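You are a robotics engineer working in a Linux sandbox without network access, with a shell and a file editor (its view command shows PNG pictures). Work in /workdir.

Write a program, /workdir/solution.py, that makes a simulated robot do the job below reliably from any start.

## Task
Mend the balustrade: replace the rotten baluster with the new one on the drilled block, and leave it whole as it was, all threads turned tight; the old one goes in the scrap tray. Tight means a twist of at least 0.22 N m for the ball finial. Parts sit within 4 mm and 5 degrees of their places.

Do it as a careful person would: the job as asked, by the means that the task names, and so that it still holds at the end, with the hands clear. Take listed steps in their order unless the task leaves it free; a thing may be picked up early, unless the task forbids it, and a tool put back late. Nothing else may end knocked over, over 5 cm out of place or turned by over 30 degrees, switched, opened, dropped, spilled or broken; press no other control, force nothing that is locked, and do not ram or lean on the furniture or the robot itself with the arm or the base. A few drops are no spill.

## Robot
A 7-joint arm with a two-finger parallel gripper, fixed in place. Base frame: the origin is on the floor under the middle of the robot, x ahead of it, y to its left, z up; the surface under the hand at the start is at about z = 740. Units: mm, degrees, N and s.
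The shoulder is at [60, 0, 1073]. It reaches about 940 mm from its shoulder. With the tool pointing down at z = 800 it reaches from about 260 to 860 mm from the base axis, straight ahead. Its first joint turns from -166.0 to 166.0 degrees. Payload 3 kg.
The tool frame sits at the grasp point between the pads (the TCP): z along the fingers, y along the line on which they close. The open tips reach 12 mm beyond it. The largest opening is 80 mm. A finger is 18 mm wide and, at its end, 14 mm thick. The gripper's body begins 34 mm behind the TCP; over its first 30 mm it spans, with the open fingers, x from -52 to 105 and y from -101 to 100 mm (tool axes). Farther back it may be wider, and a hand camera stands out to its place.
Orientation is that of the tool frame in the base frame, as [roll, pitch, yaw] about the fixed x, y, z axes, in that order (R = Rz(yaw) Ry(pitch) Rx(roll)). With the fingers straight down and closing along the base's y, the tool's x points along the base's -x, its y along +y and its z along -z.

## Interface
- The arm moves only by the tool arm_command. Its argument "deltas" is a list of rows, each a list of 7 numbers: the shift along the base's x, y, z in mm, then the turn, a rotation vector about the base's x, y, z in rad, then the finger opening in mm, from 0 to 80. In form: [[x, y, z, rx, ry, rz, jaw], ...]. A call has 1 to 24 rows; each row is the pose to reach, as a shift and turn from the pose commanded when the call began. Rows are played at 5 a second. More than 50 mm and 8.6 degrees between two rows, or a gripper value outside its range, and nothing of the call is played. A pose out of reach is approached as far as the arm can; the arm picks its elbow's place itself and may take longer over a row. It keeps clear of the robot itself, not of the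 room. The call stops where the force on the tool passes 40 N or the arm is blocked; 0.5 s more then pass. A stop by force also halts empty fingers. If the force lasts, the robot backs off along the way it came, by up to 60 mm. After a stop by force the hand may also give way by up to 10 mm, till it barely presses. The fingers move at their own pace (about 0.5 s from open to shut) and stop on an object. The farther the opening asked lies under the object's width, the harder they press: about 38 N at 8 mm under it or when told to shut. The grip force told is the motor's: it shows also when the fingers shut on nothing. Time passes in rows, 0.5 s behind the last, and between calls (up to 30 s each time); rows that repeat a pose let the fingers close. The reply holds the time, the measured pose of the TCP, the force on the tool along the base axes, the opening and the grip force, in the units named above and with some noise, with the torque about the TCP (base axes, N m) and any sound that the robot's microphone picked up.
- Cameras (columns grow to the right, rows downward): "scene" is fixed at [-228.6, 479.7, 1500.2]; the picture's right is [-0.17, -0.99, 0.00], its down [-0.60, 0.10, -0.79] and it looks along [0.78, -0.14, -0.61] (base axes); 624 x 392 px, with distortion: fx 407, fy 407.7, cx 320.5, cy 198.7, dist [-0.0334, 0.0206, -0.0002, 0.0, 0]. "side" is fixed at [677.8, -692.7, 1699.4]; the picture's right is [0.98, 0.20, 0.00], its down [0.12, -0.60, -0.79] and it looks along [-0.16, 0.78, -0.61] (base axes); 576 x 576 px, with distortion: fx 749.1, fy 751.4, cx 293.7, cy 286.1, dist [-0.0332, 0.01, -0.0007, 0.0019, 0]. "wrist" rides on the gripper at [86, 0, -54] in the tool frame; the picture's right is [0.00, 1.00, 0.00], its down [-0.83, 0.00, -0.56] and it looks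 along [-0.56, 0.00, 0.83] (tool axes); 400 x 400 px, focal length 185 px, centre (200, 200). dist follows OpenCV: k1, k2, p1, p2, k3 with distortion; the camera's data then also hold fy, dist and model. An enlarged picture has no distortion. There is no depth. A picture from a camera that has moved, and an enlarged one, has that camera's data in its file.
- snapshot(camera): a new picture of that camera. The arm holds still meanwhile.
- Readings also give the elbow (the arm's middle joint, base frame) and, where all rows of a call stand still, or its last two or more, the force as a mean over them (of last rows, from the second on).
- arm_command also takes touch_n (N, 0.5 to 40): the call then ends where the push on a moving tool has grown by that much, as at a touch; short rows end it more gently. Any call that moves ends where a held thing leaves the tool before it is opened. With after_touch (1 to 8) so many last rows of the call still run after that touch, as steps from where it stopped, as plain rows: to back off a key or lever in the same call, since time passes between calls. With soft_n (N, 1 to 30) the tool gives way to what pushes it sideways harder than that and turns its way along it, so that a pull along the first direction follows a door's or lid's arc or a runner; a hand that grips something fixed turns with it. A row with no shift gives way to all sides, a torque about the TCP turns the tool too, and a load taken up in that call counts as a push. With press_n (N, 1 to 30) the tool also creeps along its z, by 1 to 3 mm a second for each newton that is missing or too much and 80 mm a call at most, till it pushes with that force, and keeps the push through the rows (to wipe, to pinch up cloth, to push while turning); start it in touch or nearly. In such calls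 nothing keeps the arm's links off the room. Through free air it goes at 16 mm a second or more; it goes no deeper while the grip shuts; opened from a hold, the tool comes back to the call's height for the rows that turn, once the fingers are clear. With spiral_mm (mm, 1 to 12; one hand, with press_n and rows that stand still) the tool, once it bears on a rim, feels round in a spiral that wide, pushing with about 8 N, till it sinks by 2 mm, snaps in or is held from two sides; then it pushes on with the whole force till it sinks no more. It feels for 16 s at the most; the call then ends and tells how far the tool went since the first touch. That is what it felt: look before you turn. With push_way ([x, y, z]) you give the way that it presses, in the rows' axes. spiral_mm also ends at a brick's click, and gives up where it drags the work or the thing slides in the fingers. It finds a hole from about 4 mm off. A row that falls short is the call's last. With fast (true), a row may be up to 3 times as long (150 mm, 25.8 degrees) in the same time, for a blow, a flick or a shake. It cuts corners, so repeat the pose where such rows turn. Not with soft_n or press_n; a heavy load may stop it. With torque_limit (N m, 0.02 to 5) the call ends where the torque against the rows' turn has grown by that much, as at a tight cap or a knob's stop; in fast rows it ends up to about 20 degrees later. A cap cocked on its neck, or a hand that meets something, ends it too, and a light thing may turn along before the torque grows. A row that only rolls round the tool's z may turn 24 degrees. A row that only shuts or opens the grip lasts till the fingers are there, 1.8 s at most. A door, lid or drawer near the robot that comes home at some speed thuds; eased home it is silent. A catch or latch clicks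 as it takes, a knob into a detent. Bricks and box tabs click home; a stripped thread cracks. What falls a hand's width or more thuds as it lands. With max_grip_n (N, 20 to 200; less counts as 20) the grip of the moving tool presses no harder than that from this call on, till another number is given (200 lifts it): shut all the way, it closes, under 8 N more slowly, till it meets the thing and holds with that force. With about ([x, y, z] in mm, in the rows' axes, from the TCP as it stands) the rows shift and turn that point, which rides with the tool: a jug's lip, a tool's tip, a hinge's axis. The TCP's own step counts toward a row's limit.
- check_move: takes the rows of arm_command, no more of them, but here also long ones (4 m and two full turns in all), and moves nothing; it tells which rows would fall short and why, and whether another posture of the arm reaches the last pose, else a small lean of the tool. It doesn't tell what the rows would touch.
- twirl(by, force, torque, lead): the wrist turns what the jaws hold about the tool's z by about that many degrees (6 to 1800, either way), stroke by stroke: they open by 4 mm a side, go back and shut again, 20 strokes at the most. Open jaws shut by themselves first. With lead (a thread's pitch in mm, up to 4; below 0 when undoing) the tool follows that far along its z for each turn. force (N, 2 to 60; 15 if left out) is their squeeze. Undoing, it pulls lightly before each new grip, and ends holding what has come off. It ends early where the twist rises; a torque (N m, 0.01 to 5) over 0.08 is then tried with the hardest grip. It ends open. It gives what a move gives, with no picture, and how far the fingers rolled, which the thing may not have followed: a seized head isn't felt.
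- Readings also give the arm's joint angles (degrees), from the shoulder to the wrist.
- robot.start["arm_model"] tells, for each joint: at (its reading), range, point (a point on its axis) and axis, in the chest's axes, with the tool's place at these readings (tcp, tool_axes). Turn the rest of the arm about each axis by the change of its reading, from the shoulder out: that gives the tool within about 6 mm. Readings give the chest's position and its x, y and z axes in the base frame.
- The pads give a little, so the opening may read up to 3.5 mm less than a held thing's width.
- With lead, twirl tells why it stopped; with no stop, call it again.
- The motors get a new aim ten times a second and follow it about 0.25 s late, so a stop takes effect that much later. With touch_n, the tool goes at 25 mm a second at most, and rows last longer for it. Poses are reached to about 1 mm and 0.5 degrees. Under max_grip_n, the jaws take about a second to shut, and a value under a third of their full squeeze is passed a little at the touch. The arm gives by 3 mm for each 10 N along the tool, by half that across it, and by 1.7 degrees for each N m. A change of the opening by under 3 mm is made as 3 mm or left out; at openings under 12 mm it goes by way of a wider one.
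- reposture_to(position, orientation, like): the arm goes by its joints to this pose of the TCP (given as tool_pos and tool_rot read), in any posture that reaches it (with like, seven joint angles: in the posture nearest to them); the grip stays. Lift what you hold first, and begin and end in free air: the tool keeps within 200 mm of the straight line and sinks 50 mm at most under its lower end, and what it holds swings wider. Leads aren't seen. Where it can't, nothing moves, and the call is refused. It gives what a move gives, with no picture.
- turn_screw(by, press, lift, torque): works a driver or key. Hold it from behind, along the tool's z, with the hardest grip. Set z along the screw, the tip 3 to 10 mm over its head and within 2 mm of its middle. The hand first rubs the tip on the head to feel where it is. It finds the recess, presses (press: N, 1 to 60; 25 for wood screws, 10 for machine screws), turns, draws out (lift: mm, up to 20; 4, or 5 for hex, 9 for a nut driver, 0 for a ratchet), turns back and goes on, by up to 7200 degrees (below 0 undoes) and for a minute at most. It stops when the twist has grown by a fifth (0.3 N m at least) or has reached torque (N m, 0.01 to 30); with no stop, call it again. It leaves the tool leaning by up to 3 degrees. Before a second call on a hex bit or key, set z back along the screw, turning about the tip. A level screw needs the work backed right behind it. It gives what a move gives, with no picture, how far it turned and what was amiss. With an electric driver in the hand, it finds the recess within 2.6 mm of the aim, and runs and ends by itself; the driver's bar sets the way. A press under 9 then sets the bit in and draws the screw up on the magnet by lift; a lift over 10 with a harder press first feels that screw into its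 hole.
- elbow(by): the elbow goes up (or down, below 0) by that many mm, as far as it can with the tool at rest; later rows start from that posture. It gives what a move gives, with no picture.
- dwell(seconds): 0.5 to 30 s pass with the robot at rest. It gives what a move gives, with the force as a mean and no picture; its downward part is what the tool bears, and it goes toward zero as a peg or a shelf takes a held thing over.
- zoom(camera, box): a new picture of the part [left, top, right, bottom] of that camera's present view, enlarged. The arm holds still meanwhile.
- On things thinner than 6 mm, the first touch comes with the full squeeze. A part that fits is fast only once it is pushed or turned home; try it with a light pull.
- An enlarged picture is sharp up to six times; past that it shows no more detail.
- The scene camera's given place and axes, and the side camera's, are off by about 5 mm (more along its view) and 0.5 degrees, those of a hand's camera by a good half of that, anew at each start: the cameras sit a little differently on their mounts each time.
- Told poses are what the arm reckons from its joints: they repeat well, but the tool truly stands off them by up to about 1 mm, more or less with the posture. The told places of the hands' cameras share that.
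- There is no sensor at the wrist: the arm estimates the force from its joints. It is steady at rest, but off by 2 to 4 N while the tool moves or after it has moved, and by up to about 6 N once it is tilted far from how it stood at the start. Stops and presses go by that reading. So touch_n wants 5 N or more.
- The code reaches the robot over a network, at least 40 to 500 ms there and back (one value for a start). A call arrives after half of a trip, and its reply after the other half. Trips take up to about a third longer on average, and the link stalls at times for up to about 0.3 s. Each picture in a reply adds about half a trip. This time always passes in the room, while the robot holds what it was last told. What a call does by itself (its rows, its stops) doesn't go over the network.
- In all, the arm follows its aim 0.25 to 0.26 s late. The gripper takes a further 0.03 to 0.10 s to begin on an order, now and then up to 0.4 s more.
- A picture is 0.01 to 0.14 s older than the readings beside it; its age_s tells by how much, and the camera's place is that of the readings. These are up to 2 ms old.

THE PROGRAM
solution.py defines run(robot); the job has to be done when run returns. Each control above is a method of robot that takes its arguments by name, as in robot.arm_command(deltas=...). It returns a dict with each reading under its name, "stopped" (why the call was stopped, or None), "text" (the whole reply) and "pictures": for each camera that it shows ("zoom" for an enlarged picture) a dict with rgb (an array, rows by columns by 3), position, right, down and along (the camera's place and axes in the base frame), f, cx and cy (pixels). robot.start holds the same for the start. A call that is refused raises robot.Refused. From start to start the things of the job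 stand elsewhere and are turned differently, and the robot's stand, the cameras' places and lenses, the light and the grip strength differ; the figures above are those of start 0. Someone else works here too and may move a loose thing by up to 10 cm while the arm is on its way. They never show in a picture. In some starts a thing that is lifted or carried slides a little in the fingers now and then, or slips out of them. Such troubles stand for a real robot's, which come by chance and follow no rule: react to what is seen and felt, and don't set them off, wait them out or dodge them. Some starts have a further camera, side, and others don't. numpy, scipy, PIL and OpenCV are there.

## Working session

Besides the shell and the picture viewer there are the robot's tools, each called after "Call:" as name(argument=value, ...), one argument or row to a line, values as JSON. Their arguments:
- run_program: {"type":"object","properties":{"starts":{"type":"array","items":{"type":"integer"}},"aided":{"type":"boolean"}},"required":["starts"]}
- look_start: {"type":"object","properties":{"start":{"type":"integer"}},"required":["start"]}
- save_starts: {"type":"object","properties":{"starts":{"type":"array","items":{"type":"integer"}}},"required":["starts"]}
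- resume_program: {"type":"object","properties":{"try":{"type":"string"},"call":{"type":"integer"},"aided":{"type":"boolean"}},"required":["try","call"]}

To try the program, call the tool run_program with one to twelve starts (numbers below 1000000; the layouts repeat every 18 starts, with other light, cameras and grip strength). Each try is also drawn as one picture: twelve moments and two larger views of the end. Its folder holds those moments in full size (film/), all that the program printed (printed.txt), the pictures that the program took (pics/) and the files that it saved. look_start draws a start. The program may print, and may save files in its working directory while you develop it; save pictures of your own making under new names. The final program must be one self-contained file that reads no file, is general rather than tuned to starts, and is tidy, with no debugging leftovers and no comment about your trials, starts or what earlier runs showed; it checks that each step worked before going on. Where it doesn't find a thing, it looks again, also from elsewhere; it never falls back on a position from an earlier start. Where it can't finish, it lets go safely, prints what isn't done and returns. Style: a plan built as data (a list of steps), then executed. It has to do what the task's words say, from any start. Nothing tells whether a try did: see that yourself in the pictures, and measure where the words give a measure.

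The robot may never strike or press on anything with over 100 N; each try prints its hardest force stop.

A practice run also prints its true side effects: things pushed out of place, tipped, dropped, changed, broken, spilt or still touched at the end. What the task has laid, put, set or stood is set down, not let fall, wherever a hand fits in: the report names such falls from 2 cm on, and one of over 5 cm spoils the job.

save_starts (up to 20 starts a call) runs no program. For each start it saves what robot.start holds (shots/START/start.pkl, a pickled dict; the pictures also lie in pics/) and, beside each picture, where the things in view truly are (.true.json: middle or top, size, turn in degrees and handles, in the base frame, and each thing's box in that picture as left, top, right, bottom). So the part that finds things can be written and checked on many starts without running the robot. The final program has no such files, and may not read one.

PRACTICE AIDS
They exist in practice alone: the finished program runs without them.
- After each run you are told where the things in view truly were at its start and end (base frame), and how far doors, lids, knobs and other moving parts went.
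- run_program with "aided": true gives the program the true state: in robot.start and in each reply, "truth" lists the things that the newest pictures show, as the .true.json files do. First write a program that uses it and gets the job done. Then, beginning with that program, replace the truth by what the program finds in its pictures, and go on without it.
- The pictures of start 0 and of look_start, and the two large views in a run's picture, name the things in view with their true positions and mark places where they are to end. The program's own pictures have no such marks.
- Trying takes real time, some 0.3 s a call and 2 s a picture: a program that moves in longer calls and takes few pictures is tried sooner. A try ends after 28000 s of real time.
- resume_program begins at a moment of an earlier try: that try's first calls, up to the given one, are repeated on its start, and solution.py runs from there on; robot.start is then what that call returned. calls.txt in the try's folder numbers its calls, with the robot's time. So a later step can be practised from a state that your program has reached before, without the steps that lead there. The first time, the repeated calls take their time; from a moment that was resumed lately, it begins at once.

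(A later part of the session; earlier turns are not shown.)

```bash
cd /workdir && cat src/10_geometry.py src/20_parts.py src/90_plan.py
```

```text
import copy
import functools
import itertools
import math

import cv2
import numpy as np
from scipy import ndimage
from scipy.spatial import cKDTree
from scipy.spatial.transform import Rotation

# ---------------------------------------------------------------- geometry

UP = np.array([0.0, 0.0, 1.0])
TOOL_DOWN = np.diag([-1.0, 1.0, -1.0])
SHOULDER = np.array([60.0, 0.0, 1073.0])
BENCH_Z = 740.0


def vec(*xyz):
    return np.array(xyz, float)


def unit(v):
    return v / max(np.linalg.norm(v), 1e-9)


def wrap(angle, middle=0.0, period=360.0):
    return (angle - middle + period / 2) % period - period / 2 + middle


def heading(angle):
    return vec(math.cos(math.radians(angle)), math.sin(math.radians(angle)), 0)


def bearing(v):
    return math.degrees(math.atan2(v[1], v[0]))


def azimuth(point):
    return bearing(point - SHOULDER)


def around_robot(side, radius, z=BENCH_Z):
    return SHOULDER * [1, 1, 0] + radius * heading(side) + z * UP


def turn(rotvec):
    return Rotation.from_rotvec(rotvec).as_matrix()


def yawed(angle):
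    return turn(UP * math.radians(angle))


def tipped(angle, slope=0.0):
    """A turn about x by angle, then about y by slope."""
    return Rotation.from_euler("xy", [angle, slope], degrees=True).as_matrix()


def swing(a, b):
    """The smallest rotation that takes direction a to direction b."""
    axis = np.cross(a, b)
    return turn(unit(axis) * math.atan2(np.linalg.norm(axis), a @ b))


def angle_between(a, b):
    return math.degrees(math.atan2(np.linalg.norm(np.cross(a, b)), a @ b))


class Box:
    """A block with rounded edges."""

    def __init__(self, low, high, rounding=0.5):
        self.low, self.high, self.rounding = vec(*low), vec(*high), rounding

    def edges(self, eye, spacing):
        middle, half = (self.low + self.high) / 2, (self.high - self.low) / 2
        core = half - self.rounding
        eye, axes, found = eye - middle, np.eye(3), []
        for k in range(3):
            i, j = (k + 1) % 3, (k + 2) % 3
            count = max(2, int(2 * half[k] / spacing))
            run = np.outer(np.linspace(-1, 1, count) * max(core[k] - 2, 0), axes[k])
            for si in (-1, 1):
                for sj in (-1, 1):
                    facing = int(si * eye[i] > half[i]) + int(sj * eye[j] > half[j])
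                    if facing == 0:
                        continue
                    corner = si * core[i] * axes[i] + sj * core[j] * axes[j]
                    out = unit(si * axes[i] + sj * axes[j])
                    if facing == 1:
                        normal = unit(np.cross(axes[k], eye - corner))
                        out = normal * np.sign(normal @ out)
                    weight = 1.0 if facing == 1 else 0.5 / max(1.0, self.rounding)
                    found.append(edge_rows(middle + corner + self.rounding * out + run, axes[k], weight))
        return found

    def blocks(self, points, eye):
        inset = 0.3 + 0.35 * self.rounding
        ray = eye - points
        ray[np.abs(ray) < 1e-9] = 1e-9
        a, b = (self.low + inset - points) / ray, (self.high - inset - points) / ray
        enter, leave = np.minimum(a, b).max(1), np.maximum(a, b).min(1)
        return (leave > np.maximum(enter, 0)) & (enter < 1)

    def distance(self, points):
        """How far points lie outside the block; below zero inside it."""
        out = np.maximum(self.low - points, points - self.high)
        return np.linalg.norm(np.maximum(out, 0), axis=1) + np.minimum(out.max(1), 0)

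    def fill(self, spacing):
        lines = [np.linspace(a, b, int((b - a) / spacing) + 2) for a, b in zip(self.low, self.high)]
        return np.stack(np.meshgrid(*lines), -1).reshape(-1, 3)


class Pan(Box):
    """A shallow open box; it hides nothing that lies in it."""

    def blocks(self, points, eye):
        return np.zeros(len(points), bool)


class Lathe:
    """A turned solid about an upright axis; the profile lists (radius, height) from the foot up."""

    def __init__(self, profile, x=0.0):
        self.profile, self.origin = np.array(profile, float), vec(x, 0, 0)

    def edges(self, eye, spacing):
        eye = eye - self.origin
        rho, towards = math.hypot(eye[0], eye[1]) + 1e-9, math.atan2(eye[1], eye[0])
        rings = np.vstack([[0, self.profile[0, 1]], self.profile, [0, self.profile[-1, 1]]])
        steps = np.diff(rings, axis=0)
        lengths = np.linalg.norm(steps, axis=1)
        normals = np.c_[steps[:, 1], -steps[:, 0]] / lengths[:, None]
        found = []
        for (r, z), (dr, dz), (nr, nz), length in zip(rings, steps, normals, lengths):
            cosine = (r - nz * (eye[2] - z) / nr) / rho if nr > 1e-6 else 2
            if abs(cosine) < 1:
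                count = max(1, round(length / spacing))
                s = (np.arange(count) + 0.5) / count
                for phi in (towards + math.acos(cosine), towards - math.acos(cosine)):
                    out = vec(math.cos(phi), math.sin(phi), 0)
                    points = np.outer(r + s * dr, out) + np.outer(z + s * dz, UP)
                    found.append(edge_rows(self.origin + points, unit(dr * out + dz * UP), 1.0))
        for (r, z), below, above in zip(rings[1:-1], normals, normals[1:]):
            if below[0] * above[1] - below[1] * above[0] <= 0:
                continue
            phi = np.linspace(0, 2 * math.pi, max(10, int(2 * math.pi * r / spacing)), endpoint=False)
            seen = sum((n[0] * (rho * np.cos(phi) - r) + n[1] * (eye[2] - z) > 0) * 1 for n in (below, above))
            weight = np.where(seen == 1, 1.0, np.where((seen == 2) & (below @ above < 0.4), 0.5, 0.0))
            found.append(circle_rows(self.origin + z * UP, r, phi + towards, weight)[weight > 0])
        return found

    def blocks(self, points, eye):
        start, ray = points - self.origin, eye - points
        a = (ray[:, :2] ** 2).sum(1) + 1e-9
        b = (ray[:, :2] * start[:, :2]).sum(1)
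        root = b * b - a * ((start[:, :2] ** 2).sum(1) - self.profile[:, 0].max() ** 2)
        hit = np.zeros(len(points), bool)
        near = np.flatnonzero(root > 0)
        ends = np.clip((-b[near, None] + np.sqrt(root[near, None]) * [-1, 1]) / a[near, None], 0, 1)
        s = ends[:, :1] + np.diff(ends) * np.linspace(0, 1, 24)
        path = start[near, None] + s[..., None] * ray[near, None]
        radius = np.interp(path[..., 2], self.profile[:, 1], self.profile[:, 0], left=0, right=0)
        inside = (path[..., 2] > self.profile[0, 1] + 0.2) & (path[..., 2] < self.profile[-1, 1] - 0.2)
        hit[near] = (inside & (np.hypot(path[..., 0], path[..., 1]) < radius - 0.3)).any(1)
        return hit

    def fill(self, spacing):
        heights = np.linspace(self.profile[0, 1], self.profile[-1, 1], int(np.ptp(self.profile[:, 1]) / spacing) + 2)
        radii = np.interp(heights, self.profile[:, 1], self.profile[:, 0])
        ring = np.array([heading(a) for a in range(0, 360, 45)] + [vec(0, 0, 0)])
        return self.origin + np.concatenate([r * ring + z * UP for r, z in zip(radii, heights)])


class Bound(Lathe):
    """A rough hull of a thing whose outline is not used."""

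    def edges(self, eye, spacing):
        return []


class Hole:
    """The mouth of a drilled hole in a face that looks up (side 1) or down (side -1)."""

    def __init__(self, x, z, radius, side=1):
        self.centre, self.radius, self.side = vec(x, 0, z), radius, side

    def edges(self, eye, spacing):
        if (eye[2] - self.centre[2]) * self.side <= 0:
            return []
        return [circle_rows(self.centre, self.radius, np.linspace(0, 2 * math.pi, 20, endpoint=False), 1.0)]

    def blocks(self, points, eye):
        return np.zeros(len(points), bool)

    def fill(self, spacing):
        return self.centre[None]


def edge_rows(points, tangents, weights):
    """Edge samples as rows of point, tangent and weight."""
    rows = np.empty((len(points), 7))
    rows[:, :3], rows[:, 3:6], rows[:, 6] = points, tangents, weights
    return rows


def circle_rows(centre, radius, phi, weights):
    c, s = np.cos(phi), np.sin(phi)
    return edge_rows(centre + radius * np.c_[c, s, 0 * c], np.c_[-s, c, 0 * c], weights)


class Body:
    """A rigid thing: solids in its own frame, with that frame's origin and axes in the base frame."""

    def __init__(self, name, solids, origin=(0, 0, 0), axes=None, tint="wood"):
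        self.name, self.solids, self.tint = name, solids, tint
        self.origin, self.axes = vec(*origin), np.eye(3) if axes is None else axes

    def at(self, origin, axes):
        return Body(self.name, self.solids, origin, axes, self.tint)

    def world(self, local):
        return self.origin + np.asarray(local, float) @ self.axes.T

    def local(self, world):
        return (world - self.origin) @ self.axes

    def pose(self):
        return self.origin.copy(), self.axes.copy()

    def put(self, origin, axes):
        self.origin, self.axes = origin.copy(), axes.copy()

    def yaw(self):
        return bearing(self.axes[:, 0])

    def tilt(self):
        return angle_between(self.axes[:, 2], UP)

    def edges(self, eye, spacing):
        eye = self.local(eye)
        rows = np.vstack([np.zeros((0, 7))] + [e for s in self.solids for e in s.edges(eye, spacing)])
        return edge_rows(self.world(rows[:, :3]), rows[:, 3:6] @ self.axes.T, rows[:, 6])

    def blocks(self, points, eye):
        points, eye = self.local(points), self.local(eye)
        return np.any([s.blocks(points, eye) for s in self.solids], axis=0)

    def fill(self, spacing):
        return self.world(np.vstack([s.fill(spacing) for s in self.solids]))


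def move_together(bodies, pivot, shift, rotation):
    for body in bodies:
        body.put(pivot + shift + rotation @ (body.origin - pivot), rotation @ body.axes)


# ---------------------------------------------------------------- the parts (mm)

STUD_X = (-135.0, 135.0)
SOCKET_X = (-81.0, -27.0, 27.0, 81.0)
SILL_TOP, POST_TOP, STUD_TOP = 36.0, 166.0, 211.0
SHOULDER_Z, TIP_Z = 65.0, 77.5          # a baluster's shoulders and tenon tips, from its middle
FINIAL_FOOT = 28.6                      # from the middle of the ball down to the finial's foot
THREAD_PITCH, THREAD_DEPTH = 1.25, 7.5
BLOCK_TOP, TRAY_FLOOR = 24.0, 4.0
HALF_TURN = np.arange(0, 180, 7.5)
RAIL_RESTS = [(0, 0, 0), (90, 0, 0), (0, 0, POST_TOP + 14)] + [(0, slope, 0) for slope in range(6, 60, 8)]

HALF_BALUSTER = [(11.2, 1.2), (10.5, 2.6), (7, 6.4), (8.2, 16), (13, 41), (12.3, 47.4), (8.2, 53.2), (11.4, 56.2),
                 (11.4, SHOULDER_Z), (6.1, SHOULDER_Z + 0.01), (6.1, 71), (5.4, 73.5), (3.5, TIP_Z)]


class Kind:
    """A sort of part: its solids, and how it is gripped.

    grip: from its origin up to the grip; width: between the pads; opening: of the fingers on their way to it;
    depth: of its seat; rests: how it may come to rest after a fall, as tilt, slope and level over the bench.
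    The first rest is the one in which it lies flat.
    """

    def __init__(self, solids, tint="wood", grip=0.0, width=0.0, opening=0.0, depth=0.0, rests=()):
        self.solids, self.tint, self.rests = solids, tint, rests
        self.grip, self.width, self.opening, self.depth = grip, width, opening, depth
        self.round = isinstance(solids[0], Lathe)
        self.points = np.vstack([solid.fill(5) for solid in solids])
        self.hull = Box(self.points.min(0), self.points.max(0))

    def height(self, tilt=0.0, slope=0.0):
        """How high its origin is over what it rests on, when it is tipped like this."""
        return -(self.points @ tipped(tilt, slope).T)[:, 2].min()


STUDS = {x: Lathe([(4, POST_TOP), (4, STUD_TOP - 2), (2.9, STUD_TOP)], x) for x in STUD_X}
SOCKETS = {x: Hole(x, SILL_TOP, 6.5) for x in SOCKET_X}
SILL = Kind([Box((-165, -42.5, 0), (165, 42.5, SILL_TOP)), *STUDS.values(), *SOCKETS.values()]
            + [Box((x - 17, -17, SILL_TOP), (x + 17, 17, POST_TOP)) for x in STUD_X])
BALUSTER = Kind([Lathe([(r, -z) for r, z in HALF_BALUSTER[::-1]] + HALF_BALUSTER)],
                grip=51, width=24.5, opening=42, depth=12.5,
                rests=[(tilt, 0, level) for tilt in (90, 72, 50, 25) for level in (0, SILL_TOP)])
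DRILLED_RAIL = Kind([Box((-160, -19, -7), (160, 19, 7))]
                    + [Hole(x, 7, 5) for x in STUD_X] + [Hole(x, 7, 6.5) for x in SOCKET_X],
                    grip=8, width=38, opening=62, depth=45, rests=RAIL_RESTS)
HANDRAIL = Kind([Box((-172.5, -25, -11), (172.5, 25, 11), 2.0)] + [Hole(x, 11, 5) for x in STUD_X],
                grip=4, width=50, opening=74, depth=31, rests=RAIL_RESTS)
FINIAL = Kind([Lathe([(15, -FINIAL_FOOT), (15, -23.8), (7.5, -17.1), (8.2, -14.8), (13.5, -10.2), (16.7, -3.1),
                      (17, 2.9), (13.7, 11.2), (8, 15.6), (2.3, 17.1)])],
              width=33.5, opening=52, depth=2,
              rests=[(tilt, 0, level) for tilt in (86, 0) for level in (0, SILL_TOP, POST_TOP + 36)])
BLOCK = Kind([Bound([(48, 0), (48, BLOCK_TOP)])], tint="grey")
TRAY = Kind([Pan((-59, -104, 0), (59, 104, 29), 1.5)], tint="red")
TRAY_HOLLOW = Box((-48, -93, 1), (48, 93, 99))


class Part(Body):
    """A thing of the job.

    base is the part that carries it and home its place on the sill; slack is how many degrees a finial is undone.
    """

    def __init__(self, name, kind, home=None):
        super().__init__(name, kind.solids, tint=kind.tint)
        self.kind, self.home, self.base, self.slack = kind, home, None, 0.0

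    def set_on(self, base, place):
        self.base = base
        self.put(base.world(place), base.axes)

    def lies(self):
        return self.tilt() > 12

    def is_on_edge(self):
        return not self.kind.round and abs(self.axes[2, 1]) > 0.5

    def long_axis(self):
        return self.axes[:, 2 if self.kind.round else 0]

    def turns(self):
        """The turns about the upright that make the part look different."""
        if self.lies() if self.kind.round else abs(self.axes[2, 0]) > 0.05:
            return np.r_[HALF_TURN, HALF_TURN + 180]
        return [0.0] if self.kind.round else HALF_TURN

    def upright_lean(self, grip):
        """The lean at which the tool, once it holds the part in this grip, has it upright."""
        head = self.axes[:, 2] * (-1 if self.kind is BALUSTER and self.local(grip.position)[2] < 0 else 1)
        return grip.lean - math.degrees(math.atan2(-head @ heading(grip.yaw), head[2]))

    def is_righted_by(self, grip):
        """Whether the hand, from this grip, can turn the part upright and still stay off the bench."""
        return -68 < self.upright_lean(grip) < 48 and abs(grip.axes[:, 1] @ self.axes[:, 2]) < 0.2

    def opening(self):
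        """How wide the fingers are on their way to the part; a lying finial may be taken end to end."""
        return self.kind.opening + 12 * (self.kind is FINIAL and self.lies())

    def grip_point(self):
        return self.world(self.kind.grip * UP)

    def guides(self):
        """The studs or the socket that the part goes onto."""
        if not self.kind.round:
            return list(STUDS.values())
        return [{**STUDS, **SOCKETS}[self.home[0]]]




# ---------------------------------------------------------------- the job

class Job(Threading):
    """The steps of the plan. Each can be taken up again from whatever state a trouble has left."""

    def take_off_finial(self, name):
        finial = self.parts[name]
        if finial.base is self.sill:
            self.unscrew(finial)
        elif finial.origin[2] > BENCH_Z + POST_TOP:     # it has fallen onto the handrail
            self.take(finial, LEANS)
        if finial is self.arm.held:
            self.set_down(finial)

    def take_off_rail(self, name):
        rail = self.parts[name]
        if rail.origin[2] > BENCH_Z + SILL_TOP:
            self.take(rail)
            self.set_down(rail)

    def find_rotten(self):
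        """The rotten baluster is the one that has lost the colour of wood."""
        views, facing = [], wrap(self.sill.yaw() + 90 - azimuth(self.sill.origin), 0, 180)
        for twist in (facing, facing / 2 + 20, facing / 2 - 20):
            self.look_from_above(self.sill.origin + 60 * UP + 60 * heading(azimuth(self.sill.origin) + twist), 320, twist)
            self.locate(self.sill)
            views.append(self.eyes.close_up(self.balusters))
            shares = [tint_share(views, baluster, self.things, "wood") for baluster in self.balusters]
            if sorted(shares)[1] > min(shares) + 0.3:
                rotten = self.parts["rotten baluster"] = self.balusters[int(np.argmin(shares))]
                rotten.name, rotten.tint = "rotten baluster", "grey"
                self.parts["new baluster"].home = rotten.home
                return
        raise Trouble("no baluster looks rotten")

    def lies_in_tray(self, part):
        ends = self.tray.local(part.world([TIP_Z * UP, -TIP_Z * UP]))
        return TRAY.hull.distance(ends).max() < 0

    def scrap(self, name):
        part = self.parts[name]
        if part is not self.arm.held and not self.lies_in_tray(part):
            self.take(part, [self.lean_for(part.grip_point() + 30 * UP)],
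                      lambda pose: self.facing(pose.yaw) - 0.3 * abs(pose.lean))
        if part is self.arm.held:
            self.lay_in_tray(part)
        self.look_from_above(self.tray.origin, 300)
        if not self.confirm([self.eyes.close_up([self.tray])], [part], (20, 20, 2, 0, 0, 15)):
            self.find_anew(part)
        if not self.lies_in_tray(part):
            raise Trouble(f"the {name} does not lie in the tray")
        part.base = self.tray

    def sits(self, part):
        """Whether a baluster or rail is in its place on the sill."""
        ends = np.array([(-100, 0, 0), (100, 0, 0)]) * (not part.kind.round)
        return part.base is self.sill and np.abs(self.sill.local(part.world(ends)) - ends - part.home).max() < 3

    def put_baluster_in(self, name):
        part = self.parts[name]
        home = self.sill.world(part.home)
        points = self.obstacles([part])

        @functools.cache
        def suits_socket(lean):
            poses = [Pose(home + part.kind.grip * UP, yaw, lean).backed(6) for yaw in self.socket_yaws(home)]
            worth = max(self.worth(pose, points, part.kind.opening) for pose in poses) if abs(lean) < 75 else 0
            return 38 * np.clip(worth / 5, 0, 1)

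        for _ in range(3):
            if self.sits(part):
                return
            if part is not self.arm.held:
                self.take(part, [self.lean_for(part.grip_point(), home + 90 * UP)],
                          lambda pose: part.lies() and suits_socket(round(part.upright_lean(pose))))
            if abs(self.arm.pose_for(home, 0).lean) < 75:
                return self.seat(part)
            self.set_down(part)
        raise Trouble(f"the {name} cannot be brought upright")

    def put_rail_back(self, name):
        rail = self.parts[name]

        def suits_sill(pose):
            return -Pose.of(self.sill.world(rail.home), yawed(self.sill.yaw() - rail.yaw()) @ pose.axes).strain()

        if not self.sits(rail):
            self.take(rail, bonus=suits_sill)
            self.seat(rail)

    def screw_on(self, name):
        finial = self.parts[name]
        lean, low, high = self.stroke_range(finial)
        if finial.base is not self.sill:
            self.fetch(finial, lean)
        elif finial.slack >= FREE_AFTER:    # it has fallen onto its stud
            self.unscrew(finial)
        if finial is self.arm.held:
            self.start_thread(finial, low, high)
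        self.tighten(finial, lean, low, high)

    def inspect(self):
        """Look whether each part sits in its place."""
        views = []
        for twist in (-50, 50):
            self.look_from_above(self.sill.origin + 130 * UP, 350, twist)
            self.locate(self.sill)
            views.append(self.eyes.snapshot("wrist"))
        for name in ("new baluster", "handrail", "first finial", "second finial"):
            if fit(views, [self.parts[name]], self.things, (1, 1, 0.7, *LEVEL, 0.3)) < GOOD_FIT - 0.1:
                raise Trouble(f"the {name} is not seen in its place")

    def recover(self):
        """After a trouble: draw the hand back, and find what has slipped. Only a baluster stays in the hand."""
        arm = self.arm
        if arm.held and arm.held.kind is not BALUSTER:
            self.set_down(arm.held)
        if arm.held:
            arm.set_jaw(arm.jaw, max_grip_n=200)
        elif arm.tool.position[2] < BENCH_Z + TRAVEL_HEIGHT:
            arm.set_jaw(max(arm.jaw, min(80, arm.opening + 18)))
            arm.move(arm.aim.backed(45).within_reach(), step=12)
        if arm.lost:
            self.find_anew(arm.lost)
            arm.lost = None

    def let_go(self):
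        if self.arm.held:
            self.set_down(self.arm.held)

    def stand_clear(self):
        self.look_from_above(around_robot(azimuth(self.arm.aim.position), 550), 450)


PLAN = [
    ("find the balustrade", Job.find_balustrade),
    ("look the bench over", Job.survey),
    ("unscrew the first finial", Job.take_off_finial, "first finial"),
    ("unscrew the second finial", Job.take_off_finial, "second finial"),
    ("lift the handrail off", Job.take_off_rail, "handrail"),
    ("lift the drilled rail off", Job.take_off_rail, "drilled rail"),
    ("find the rotten baluster", Job.find_rotten),
    ("lay the rotten baluster in the tray", Job.scrap, "rotten baluster"),
    ("put the new baluster in", Job.put_baluster_in, "new baluster"),
    ("put the drilled rail back", Job.put_rail_back, "drilled rail"),
    ("put the handrail back", Job.put_rail_back, "handrail"),
    ("screw the second finial tight", Job.screw_on, "second finial"),
    ("screw the first finial tight", Job.screw_on, "first finial"),
    ("check the balustrade", Job.inspect),
    ("stand clear", Job.stand_clear),
]
ATTEMPTS = 4


def attempt(robot, title, *actions):
    """Carry the actions out in turn. Returns whether all went well."""
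    try:
        for action in actions:
            action()
    except (Trouble, robot.Refused) as trouble:
        print(f"{title}: {trouble}")
        return False
    return True


def run(robot):
    job = Job(robot)
    for number, (title, step, *arguments) in enumerate(PLAN):
        action = functools.partial(step, job, *arguments)
        if not (attempt(robot, title, action)
                or any(attempt(robot, title, job.recover, action) for _ in range(ATTEMPTS - 1))):
            attempt(robot, "let go", job.let_go)
            attempt(robot, "stand clear", job.stand_clear)
            print("Not done: " + "; ".join(entry[0] for entry in PLAN[number:]))
            return
    print("The balustrade is mended.")
```

```bash
cd /workdir && cat src/50_arm.py src/60_job.py
```

```text
# ---------------------------------------------------------------- the arm

MAX_STRETCH = 706.0


class Trouble(Exception):
    """A step did not work out."""


class Pose:
    """A place of the tool. At zero angles the fingers point down; lean tips them along the yaw."""

    def __init__(self, position, yaw, lean=0.0, roll=0.0):
        self.position, self.yaw, self.lean, self.roll = vec(*position), yaw, lean, roll
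        self.angles = vec(yaw, lean, roll)
        self.axes = Rotation.from_euler("ZYX", [yaw, -lean, roll], degrees=True).as_matrix() @ TOOL_DOWN

    @staticmethod
    def of(position, axes, near_yaw=None):
        """The pose with these axes; of its yaws, the one within the wrist's range or nearest near_yaw."""
        yaw, pitch, roll = Rotation.from_matrix(axes @ TOOL_DOWN).as_euler("ZYX", degrees=True)
        return Pose(position, wrap(yaw, azimuth(position) + 45 if near_yaw is None else near_yaw), -pitch, roll)

    def shifted(self, shift):
        return Pose(self.position + shift, *self.angles)

    def at_height(self, z):
        return self.shifted((z - self.position[2]) * UP)

    def backed(self, distance):
        return self.shifted(-distance * self.axes[:, 2])

    def line_to(self, goal, step, angle_step=8.0):
        shift, change = goal.position - self.position, goal.angles - self.angles
        count = max(1, math.ceil(np.linalg.norm(shift) / step), math.ceil(np.linalg.norm(change) / angle_step))
        return [Pose(self.position + t * shift, *(self.angles + t * change)) for t in np.arange(1, count + 1) / count]

    def wrist(self):
        """The middle of the wrist, and the way from the tool's axis to it."""
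        along = self.axes[:, 2]
        behind = self.position - 207 * along
        inward = unit(np.cross(along, np.cross(SHOULDER - behind, along)))
        return behind + 88 * inward, inward

    def stretch(self):
        return np.linalg.norm(self.wrist()[0] - SHOULDER)

    def forearm(self):
        """The forearm's direction, with the elbow up."""
        span = self.wrist()[0] - SHOULDER
        length = np.linalg.norm(span)
        dip = math.acos(np.clip((392.8 ** 2 + length ** 2 - 326.6 ** 2) / (2 * 392.8 * length), -1, 1)) + 0.21
        return turn(dip * unit(np.cross(UP, span))) @ span / length

    def strain(self):
        """0 where the arm takes this pose with ease; it grows near the limits of its joints."""
        stretch, forearm = self.stretch(), self.forearm()
        across = unit(np.cross(UP, self.wrist()[0] - SHOULDER))
        bend = math.degrees(math.asin(np.cross(forearm, self.axes[:, 2]) @ across)) if forearm[2] < -0.3 else 90
        twist = abs(self.yaw - azimuth(self.position) - 45)
        return (4 * max(0, stretch - MAX_STRETCH + 4) + max(0, 320 - stretch) + max(0, 10 - bend)
                + 4 * max(0, -15 - bend) + 4 * max(0, twist - 142))

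    def within_reach(self):
        """This pose, drawn in or pushed out as far as the arm needs."""
        pose, outward = self, heading(azimuth(self.position))
        for _ in range(100):
            stretch = pose.stretch()
            if 300 <= stretch <= MAX_STRETCH:
                break
            pose = pose.shifted(outward * (5 if stretch < 300 else -5))
        return pose


def finger_boxes(opening, sizes):
    return [Box((-x, min(side * (opening / 2 + y) for y in ys), z0), (x, max(side * (opening / 2 + y) for y in ys), z1))
            for side in (-1, 1) for x, ys, (z0, z1) in sizes]


def hand_in_view(position, axes, opening):
    """What of the gripper hides things from its own camera."""
    fingers = finger_boxes(opening, [(11, (-1.5, 16), (-14, 14)), (13, (3, 24), (-24, -5)), (14, (8, 34), (-40, -16))])
    return Body("hand", [Box((-40, -110, -110), (17, 110, -33))] + fingers, position, axes)


def arm_bodies(pose, opening):
    """Fingers, gripper with camera, wrist and forearm as blocks, to keep them clear of things."""
    (wrist, inward), forearm, along = pose.wrist(), pose.forearm(), pose.axes[:, 2]
    across = unit(np.cross(UP, forearm))
    fingers = finger_boxes(opening, [(9, (0, 14), (-18, 12)), (11, (0, 24), (-34, -18))])
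    gripper = [Box((-52, -101, -110), (35, 101, -34)), Box((30, -30, -100), (108, 30, -34)),
               Box((-70, -70, -260), (70, 70, -110))]
    return [Body("fingers", fingers, pose.position, pose.axes), Body("gripper", gripper, pose.position, pose.axes),
            Body("wrist", [Box((-130, -125, -60), (55, 125, 55))], wrist, np.c_[inward, np.cross(along, inward), along]),
            Body("forearm", [Box((-250, -125, -55), (0, 125, 55))], wrist,
                 np.c_[forearm, across, np.cross(forearm, across)])]


class Arm:
    """Moves the tool. aim is the commanded pose, tool the measured one.

    A held part goes with the tool; lost is a part that has slipped out and is still to be found.
    """

    def __init__(self, robot):
        self.robot, self.held, self.hold, self.lost, self.pick_lean = robot, None, None, None, 0.0
        self.read(robot.start, azimuth(vec(*robot.start["tool_pos"])) - robot.start["joint angles"][6])
        self.aim, self.jaw = self.tool, min(self.opening, 80.0)

    def read(self, reply, near_yaw):
        axes = Rotation.from_euler("xyz", reply["tool_rot"], degrees=True).as_matrix()
        self.tool = Pose.of(vec(*reply["tool_pos"]), axes, near_yaw)
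        self.force, self.twist = vec(*reply["ft_force"]), reply["torque"][2]
        self.opening, self.joints = reply["gripper_width"], vec(*reply["joint angles"])
        if self.held:
            self.held.put(*self.carried(self.tool))

    def note(self, reply, goal):
        """Take in the reply to a move. Returns why the arm stopped short of goal, or None."""
        self.read(reply, azimuth(vec(*reply["tool_pos"])) + 45)
        stopped = reply["stopped"]
        off = np.linalg.norm(self.tool.position - goal.position)
        if not stopped and (off > 4 + np.linalg.norm(self.force) / 3 or abs(self.tool.yaw - goal.yaw) > 4):
            stopped = "the pose was not reached"
        self.aim = self.tool if stopped else goal
        if self.held and (self.opening < self.held.kind.width - 8.8 or "left the tool" in (stopped or "")):
            self.lost, self.held = self.held, None
            raise Trouble(f"the {self.lost.name} slipped out")
        return stopped

    def rows(self, poses):
        return [[*map(float, pose.position - self.aim.position),
                 *map(float, Rotation.from_matrix(pose.axes @ self.aim.axes.T).as_rotvec()), float(self.jaw)]
                for pose in poses]

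    def play(self, poses, **options):
        """Go through the poses. Returns why the arm stopped short, or None."""
        for first in range(0, len(poses), 24):
            batch = poses[first:first + 24]
            stopped = self.note(self.robot.arm_command(deltas=self.rows(batch), **options), batch[-1])
            if stopped:
                return stopped
        return None

    def reaches(self, poses):
        """Whether the joints can go through these poses from where they are."""
        some = poses[::-math.ceil(len(poses) / 24)][::-1]
        return "fall short" not in self.robot.check_move(deltas=self.rows(some))["text"]

    def drift(self):
        """How far the first joint has turned away from the hand; that swings the elbow aside."""
        return wrap(self.joints[0] - azimuth(self.tool.wrist()[0]))

    def straighten(self):
        """Bring the elbow back up, bit by bit. The hand needs free air around it."""
        for _ in range(4):
            drift = self.drift()
            if abs(drift) < 15:
                return
            like = self.joints - min(1, 45 / abs(drift)) * vec(drift, 0, self.joints[2], 0, 0, 0, 0)
            angles = Rotation.from_matrix(self.aim.axes).as_euler("xyz", degrees=True)
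            try:
                reply = self.robot.reposture_to(position=self.aim.position.tolist(), orientation=angles.tolist(),
                                                like=like.tolist())
            except self.robot.Refused:
                return
            self.note(reply, self.aim)

    def follow(self, poses):
        stopped = self.play([pose for a, b in zip([self.aim] + poses, poses) for pose in a.line_to(b, 45.0, 8.4)])
        if stopped:
            raise Trouble(f"the arm was stopped ({stopped})")

    def move(self, goal, step=20.0, angle_step=8.0):
        self.follow(self.aim.line_to(goal, step, angle_step))

    def feel(self, goal, force=7.0):
        """Move slowly to goal, the last bit slowest. Returns whether something is in the way."""
        for _ in range(4):
            poses, start = [self.aim] + self.aim.line_to(goal, 8.0, 4.0), self.tool.position
            if not self.play(poses[1:-1] + poses[-2].line_to(goal, 2.0), touch_n=force):
                return False
            if min(np.linalg.norm(self.tool.position - place) for place in (start, goal.position)) < 4:
                break
        return True

    def pull(self, distance):
        """Lift lightly. Returns whether the hand came up with no more than the weight of a part in it."""
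        start, weight = self.aim, self.force[2]
        if not self.feel(start.shifted(distance * UP), 9) and self.force[2] > weight - 11:
            return True
        self.feel(start, 12)
        return False

    def set_jaw(self, opening, **options):
        if abs(opening - self.jaw) > 1 or options:
            self.jaw = opening
            self.play([self.aim], **options)

    def take_hold(self, part):
        """From now on the part goes with the tool, as it lies to it now."""
        self.held = part
        self.hold = (part.origin - self.tool.position) @ self.tool.axes, self.tool.axes.T @ part.axes

    def pick_up(self, part):
        self.take_hold(part)
        self.pick_lean = self.tool.lean

    def let_go(self, opening):
        self.held = None
        self.set_jaw(opening)

    def carried(self, pose):
        """Where the held part is with the tool at pose."""
        return pose.position + pose.axes @ self.hold[0], pose.axes @ self.hold[1]

    def pose_for(self, origin, yaw, tilt=0.0):
        """The pose at about this yaw that has the held part at origin: upright, or its foot tipped along the yaw."""
        head = self.hold[1][:, 2]
        axes = Pose(origin, yaw, tilt + math.degrees(math.atan2(-head[0], -head[2]))).axes
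        axes = swing(axes @ head, -Pose(origin, yaw, tilt).axes[:, 2]) @ axes
        return Pose.of(origin - axes @ self.hold[0], axes, yaw)

    def pose_lying(self, place, yaw):
        """The pose at about this yaw that has the held part lying on place, much as it was picked up."""
        kind, axes = self.held.kind, Pose(place, yaw, self.pick_lean).axes
        head, tilt = axes @ self.hold[1][:, 2], kind.rests[0][0]
        axes = swing(head, -Pose(place, bearing(-head), tilt).axes[:, 2]) @ axes
        return Pose.of(place + kind.height(tilt) * UP - axes @ self.hold[0], axes, yaw)


class Eyes:
    """Takes the pictures."""

    def __init__(self, robot, arm):
        self.robot, self.arm = robot, arm
        self.cameras = {name: Camera() for name in robot.start["pictures"]}
        self.first = [self.view(name, picture) for name, picture in robot.start["pictures"].items()]
        for view in self.first:
            view.camera.learn_bench([view])

    def view(self, name, picture):
        tool = self.arm.tool
        hand = [hand_in_view(tool.position, tool.axes, self.arm.opening)] if name == "wrist" else []
        return View(picture, self.cameras[name], hand)

    def snapshot(self, name):
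        return self.view(name, self.robot.snapshot(camera=name)["pictures"][name])

    def close_up(self, bodies):
        """The wrist camera's picture of the bodies, enlarged as far as they fit."""
        tool = self.arm.tool
        points = np.vstack([body.fill(30) for body in bodies]) - tool.position
        local = (points @ tool.axes - [86, 0, -54]) @ np.array([[0, 1, 0], [-0.83, 0, -0.56], [-0.56, 0, 0.83]]).T
        depth = np.maximum(local[:, 2:], 20)
        pixels, margin = 200 + 185 * local[:, :2] / depth, 185 * 20 / depth
        low, high = np.clip((pixels - margin).min(0), 0, 400), np.clip((pixels + margin).max(0), 0, 400)
        size = int(max(100, *(high - low)))
        if size > 320:
            return self.snapshot("wrist")
        left, top = (int(v) for v in np.clip((low + high - size) / 2, 0, 400 - size))
        reply = self.robot.zoom(camera="wrist", box=[left, top, left + size, top + size])
        return self.view("wrist", reply["pictures"]["zoom"])


# ---------------------------------------------------------------- finding things and getting about

TRAVEL_HEIGHT = 285.0       # over the bench, for the lowest point of the hand and its load
GOOD_FIT = 0.55
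LEVEL = (0.3, 0.3)          # how far, in degrees, a standing thing may be off the level


class Workplace:
    """The things on the bench as the cameras show them, and safe ways among them."""

    def __init__(self, robot):
        self.arm = Arm(robot)
        self.eyes = Eyes(robot, self.arm)
        self.sill, self.tray, self.block = Part("sill", SILL), Part("tray", TRAY), Part("block", BLOCK)
        self.balusters = [Part("baluster", BALUSTER, vec(x, 0, SILL_TOP + SHOULDER_Z)) for x in SOCKET_X]
        self.parts = {part.name: part for part in (
            Part("drilled rail", DRILLED_RAIL, vec(0, 0, POST_TOP + 7)),
            Part("handrail", HANDRAIL, vec(0, 0, POST_TOP + 25)),
            Part("first finial", FINIAL, vec(STUD_X[0], 0, POST_TOP + 36 + FINIAL_FOOT)),
            Part("second finial", FINIAL, vec(STUD_X[1], 0, POST_TOP + 36 + FINIAL_FOOT)))}
        self.things = [self.sill] + self.balusters + list(self.parts.values())
        self.sill.origin = vec(*Bench.MIDDLE[:2], BENCH_Z)
        for part in self.things[1:]:
            part.set_on(self.sill, part.home)
        self.bench, self.views, self.cloud = None, [], {}

    def group(self, part):
        """The parts that stand and move together with this one, the carrying one first."""
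        base = part.base or part
        return [base] + [thing for thing in self.things if thing.base is base]

    def besides(self, parts):
        return [thing for thing in self.things if thing not in parts]

    def obstacles(self, ignore):
        things = self.besides(list(ignore) + [self.arm.held])
        for thing in things:
            if thing not in self.cloud:
                cloud = thing.local(thing.fill(10))
                self.cloud[thing] = cloud[TRAY_HOLLOW.distance(cloud) > 0] if thing is self.tray else cloud
        return np.vstack([thing.world(self.cloud[thing]) for thing in things]
                         + ([self.bench.points] if self.bench else []))

    def moving_bodies(self, pose, opening):
        held = self.arm.held
        return arm_bodies(pose, opening) + ([Body(held.name, [held.kind.hull], *self.arm.carried(pose))] if held else [])

    def gaps(self, pose, points, opening=None):
        """How far, up to 40 mm, the fingers, gripper, wrist, forearm and load stay from the points and the bench."""
        points, gaps = points[np.abs(points[:, :2] - pose.position[:2]).max(1) < 420], []
        for body in self.moving_bodies(pose, self.arm.jaw if opening is None else opening):
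            lowest = body.fill(999)[:, 2].min()
            near = body.local(points[points[:, 2] > lowest - 40])
            over_bench = 4 * (lowest - BENCH_Z) if body.name in ("gripper", "wrist", "forearm") else 40.0
            gaps.append(min(40.0, over_bench, *(box.distance(near).min() for box in body.solids if len(near))))
        return np.array(gaps)

    def worth(self, pose, points, opening=None):
        """How good a pose is to grip or let go in, with the way to it."""
        gap = min(self.gaps(pose.backed(back), points, opening)[:4].min() for back in (0, 65))
        return min(gap, 3 * gap) - pose.strain()

    def way_up(self, pose, points):
        """Where the hand has to go from pose so that it can rise without brushing or hooking anything."""
        wanted, choices = np.minimum(self.gaps(pose, points), 14) - 2, []
        ways = [-pose.axes[:, 2]] + [heading(angle) for angle in range(0, 360, 45)]
        for shift in [0 * UP] + [length * way for length in (30, 70, 120) for way in ways]:
            via = pose.shifted(shift)
            top = via.shifted(max(0, BENCH_Z + TRAVEL_HEIGHT - via.position[2]) * UP)
            lack = max(0, via.strain() - pose.strain() - 2) + max(
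                0, *((wanted - self.gaps(p, points)).max() for p in pose.line_to(via, 15) + via.line_to(top, 15)))
            choices.append((lack + 0.03 * np.linalg.norm(shift), via))
            if lack == 0:
                break
        return min(choices, key=lambda choice: choice[0])[1]

    def route(self, goal):
        """The poses that lead to goal: straight if that is short and clear, else over the top of all things."""
        start, points = self.arm.aim, self.obstacles([])
        if np.linalg.norm((goal.position - start.position)[:2]) < 160:
            straight = [pose.within_reach() for pose in start.line_to(goal, 20.0)[:-1]] + [goal]
            wanted = np.minimum(np.minimum(self.gaps(start, points), self.gaps(goal, points)), 22) - 3
            if all((self.gaps(pose, points) >= wanted).all() for pose in straight):
                return straight
        hang = max(pose.position[2] - body.fill(999)[:, 2].min()
                   for pose in start.line_to(goal, 999, 15) + [start] for body in self.moving_bodies(pose, 80))
        out, back = self.way_up(start, points), self.way_up(goal, points)
        ends = [vec(azimuth(p.position), np.linalg.norm((p.position - SHOULDER)[:2]),
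                    max(p.position[2], BENCH_Z + TRAVEL_HEIGHT + hang), *p.angles) for p in (out, back)]
        poses = start.line_to(out, 10.0)
        for t in np.linspace(0, 1, 2 + int(abs(ends[1][0] - ends[0][0]) / 20)):
            side, radius, z, *angles = ends[0] + t * (ends[1] - ends[0])
            way = Pose(around_robot(side, radius, z), *angles).within_reach()
            poses += [pose.within_reach() for pose in poses[-1].line_to(way, 40.0)]
        return poses + poses[-1].line_to(back, 20.0) + back.line_to(goal, 10.0)

    def hop(self, goal):
        self.arm.follow(self.route(goal))

    def travel(self, goal):
        """Go to goal; an elbow that has drifted aside is first put right, at a reach that suits the shoulder."""
        arm = self.arm
        if abs(arm.drift()) > 40:
            radius = 400 if arm.joints[1] < 0 else 640
            self.hop(Pose(around_robot(azimuth(arm.aim.position), radius, BENCH_Z + 480), arm.aim.yaw).within_reach())
            arm.straighten()
        self.hop(goal)

    def choose(self, options):
        """Of options (merit, poses to go through, ...), the best one that the joints allow."""
        options = sorted(options, key=lambda option: -option[0])
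        for option in options[:20] if len(options) > 1 else []:
            merit, poses = option[:2]
            if merit > options[0][0] - 25 and self.arm.reaches(self.route(poses[0]) + poses[1:]):
                return option
        return options[0]

    def look_from_above(self, point, height, twist=0.0):
        """Bring the wrist camera this high over the bench and have it face point."""
        yaw = azimuth(point) + twist
        position = point * [1, 1, 0] + (BENCH_Z + height) * UP
        self.travel(Pose(position - 0.25 * (position[2] - point[2]) * heading(yaw), yaw, -8).within_reach())

    def seek(self, views, parts, reach, turns, enough=GOOD_FIT):
        """Search for parts around their present place. Returns whether they were found; else they stay."""
        poses = [part.pose() for part in parts]
        if search(views, parts, self.besides(parts), reach, turns, count=8) > enough:
            return True
        for part, pose in zip(parts, poses):
            part.put(*pose)
        return False

    def confirm(self, views, parts, spread, axes=np.eye(3)):
        """Fit parts near their present place. Returns whether they were seen there; else they stay."""
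        poses = [part.pose() for part in parts]
        if fit(views, parts, self.things, spread, axes) > GOOD_FIT:
            return True
        for part, pose in zip(parts, poses):
            part.put(*pose)
        return False

    def locate(self, part):
        """Look where a part is now, searching from other places if need be. Returns whether it had moved."""
        before, lookout = part.fill(999), self.arm.aim
        group = sorted(self.group(part), key=lambda thing: thing is self.block)
        views = [self.eyes.close_up(group)]
        found = self.confirm(views, group, (5, 5, 0.5, 0, 0, 10 if part.kind is FINIAL and part.lies() else 1.5))
        if found and part.base is self.sill:
            found = self.confirm(views, [part], (1.5, 1.5, 0.5, *LEVEL, 0.5))
        if not found:
            self.look_for(part, group)
        moved = np.abs(part.fill(999) - before).max() > 8
        if not moved and self.arm.aim is not lookout:
            self.hop(lookout)
        return moved

    def look_for(self, part, group):
        """Search for a part and those that stand with it: from here, from above, then all over the bench."""
        turns = np.arange(-45, 46, 5.0) if len(group[0].turns()) > 1 else [0.0]
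        for twist in (None, 0, 90, -90):
            if twist is not None:
                self.look_from_above(part.origin, 400, twist)
            if self.seek([self.eyes.snapshot("wrist")], group, 140, turns):
                return
        if part in self.parts.values():
            self.find_anew(part)
        elif not self.seek(self.sweep(0) + self.sweep(90), group, 600, turns):
            raise Trouble(f"the {part.name} is not to be seen")

    def seats(self, part):
        """How a part could sit on its seat after a fall, also halfway down: the carrying part, place and axes."""
        home, depth = part.home, part.kind.depth
        if part.kind is FINIAL:
            return [(self.sill, home + THREAD_DEPTH * UP, np.eye(3))]
        if part.kind is BALUSTER:
            on_block = [(self.block, (BLOCK_TOP + SHOULDER_Z) * UP, np.eye(3))] if part.tint == "wood" else []
            return on_block + ([(self.sill, home, np.eye(3))] if home is not None else [])
        ends = np.linspace(0, depth, 5)
        return [(self.sill, home + (a + b) / 2 * UP, turn([0, (a - b) / np.ptp(STUD_X), 0])) for a in ends for b in ends]

    def find_rest(self, views, part, reach):
        """Put a part where and how it matches the pictures best. Returns the share of its outline seen there."""
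        below, found = part.origin * [1, 1, 0] + self.sill.origin[2] * UP, []

        def rate(base, spread, doubt=0.0):
            seen = fit(views, [part], self.things, spread)
            merit = seen + 0.5 * tint_share(views, part, self.things, part.tint) - doubt
            found.append((merit, seen, base, part.pose()))

        for base, place, axes in self.seats(part):
            part.put(base.world(place), base.axes @ axes)
            rate(base, (2, 2, 3, 1, 1, 1))
        for tilt, slope, level in part.kind.rests:
            part.put(below + (level + part.kind.height(tilt, slope)) * UP, tipped(tilt, slope))
            if not search(views, [part], self.besides([part]), reach, part.turns(), count=8):
                continue
            origin, axes = part.pose()
            if slope or 0 < tilt < 80:      # it leans on something
                for roll in (0, 45, 90, -45) if slope else (0,):
                    part.put(origin, axes @ tipped(roll))
                    fit(views, [part], self.things, (8, 8, 10, 6, 6, 4))
                    rate(None, (3, 3, 3, 4, 4, 2), doubt=0.08)
            else:
                rate(None, (3, 3, 4, *LEVEL, 4))
        _, seen, part.base, pose = max(found, key=lambda entry: entry[0])
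        part.put(*pose)
        return seen

    def find_anew(self, part):
        """Find a part that has fallen or been moved: back in a seat, or wherever it has come to rest."""
        last, views = part.pose(), []
        for twists, reach in (((-40, 50), 200), ((140, -90), 350), ((), 1100)):
            for twist in twists:
                self.look_from_above(last[0] * [1, 1, 0] + BENCH_Z * UP, 420, twist)
                views.append(self.eyes.snapshot("wrist"))
            views += [] if twists else self.sweep(0) + self.sweep(90)
            part.base = None
            self.confirm(views, self.group(self.sill), (5, 5, 0.5, 0, 0, 1.5))
            if self.find_rest(views, part, reach) > GOOD_FIT - 0.15:
                closer = []
                for twist in (-70, 30, 130):
                    self.look_from_above(part.origin, 330, twist)
                    closer.append(self.eyes.close_up([part]))
                if self.find_rest(closer, part, 40) > GOOD_FIT:
                    return
            part.put(*last)
        raise Trouble(f"the {part.name} is not to be found")

    def sweep(self, twist):
        """Wrist pictures along that stretch of the bench which lies within reach."""
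        sides = np.arange(-150, 151, 5.0)
        ring = np.array([[around_robot(side, radius) for side in sides] for radius in range(400, 751, 25)])
        bench = np.max([view.tint_at("bench", ring, view.clear_of([]))[0] for view in self.eyes.first], axis=0)
        sides = np.r_[sides[bench.sum(0) > 3], azimuth(self.sill.origin)]
        views = []
        for side in np.linspace(sides.min() + 10, sides.max() - 10, 2 + int(np.ptp(sides) / 50)):
            self.look_from_above(around_robot(side, 680), 470, twist)
            views.append(self.eyes.snapshot("wrist"))
        return views

    def find_balustrade(self):
        """Find the balustrade, and set the wrist camera right by looking at it from several sides."""
        frame, views = self.group(self.sill), self.eyes.first
        for twist in (0, 90, None):
            move_together(frame, self.sill.origin, (Bench.MIDDLE - self.sill.origin) * [1, 1, 0], np.eye(3))
            if self.seek(views, frame, 800, HALF_TURN, enough=0.3):
                self.look_from_above(self.sill.origin + 130 * UP, 480)
                self.views = [self.eyes.snapshot("wrist")]
                if self.seek(self.views, frame, 140, np.arange(-20, 21, 5.0)):
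                    break
            if twist is None:
                raise Trouble("the balustrade was not found")
            views = self.sweep(twist)
        for twist in (140, 30, -80):
            self.look_from_above(self.sill.origin + 130 * UP, 350, twist)
            self.views.append(self.eyes.snapshot("wrist"))
        if fit(self.views, frame, [], (4, 4, 1.5, 0.1, 0.1, 1), camera=self.eyes.cameras["wrist"]) < GOOD_FIT:
            raise Trouble("the balustrade does not look as it should")

    def survey(self):
        """Find the tray and the new baluster, the free places on the bench, and what is in the way."""
        new = self.parts["new baluster"] = Part("new baluster", BALUSTER)
        self.block.origin = self.tray.origin = vec(*Bench.MIDDLE[:2], self.sill.origin[2])
        new.set_on(self.block, (BLOCK_TOP + SHOULDER_Z) * UP)
        missing = [([self.tray], HALF_TURN), ([new, self.block], [0.0])]
        for twist in (0, 90, -60):
            self.views += self.sweep(twist)
            self.eyes.cameras["wrist"].learn_bench(self.views)
            for parts, turns in list(missing):
                if self.seek(self.views, parts, 800, turns):
                    self.things += parts
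                    missing.remove((parts, turns))
            if not missing:
                self.bench = Bench(self.views, self.things, self.sill.origin[2])
                return
        raise Trouble(f"the {missing[0][0][0].name} was not found")
```

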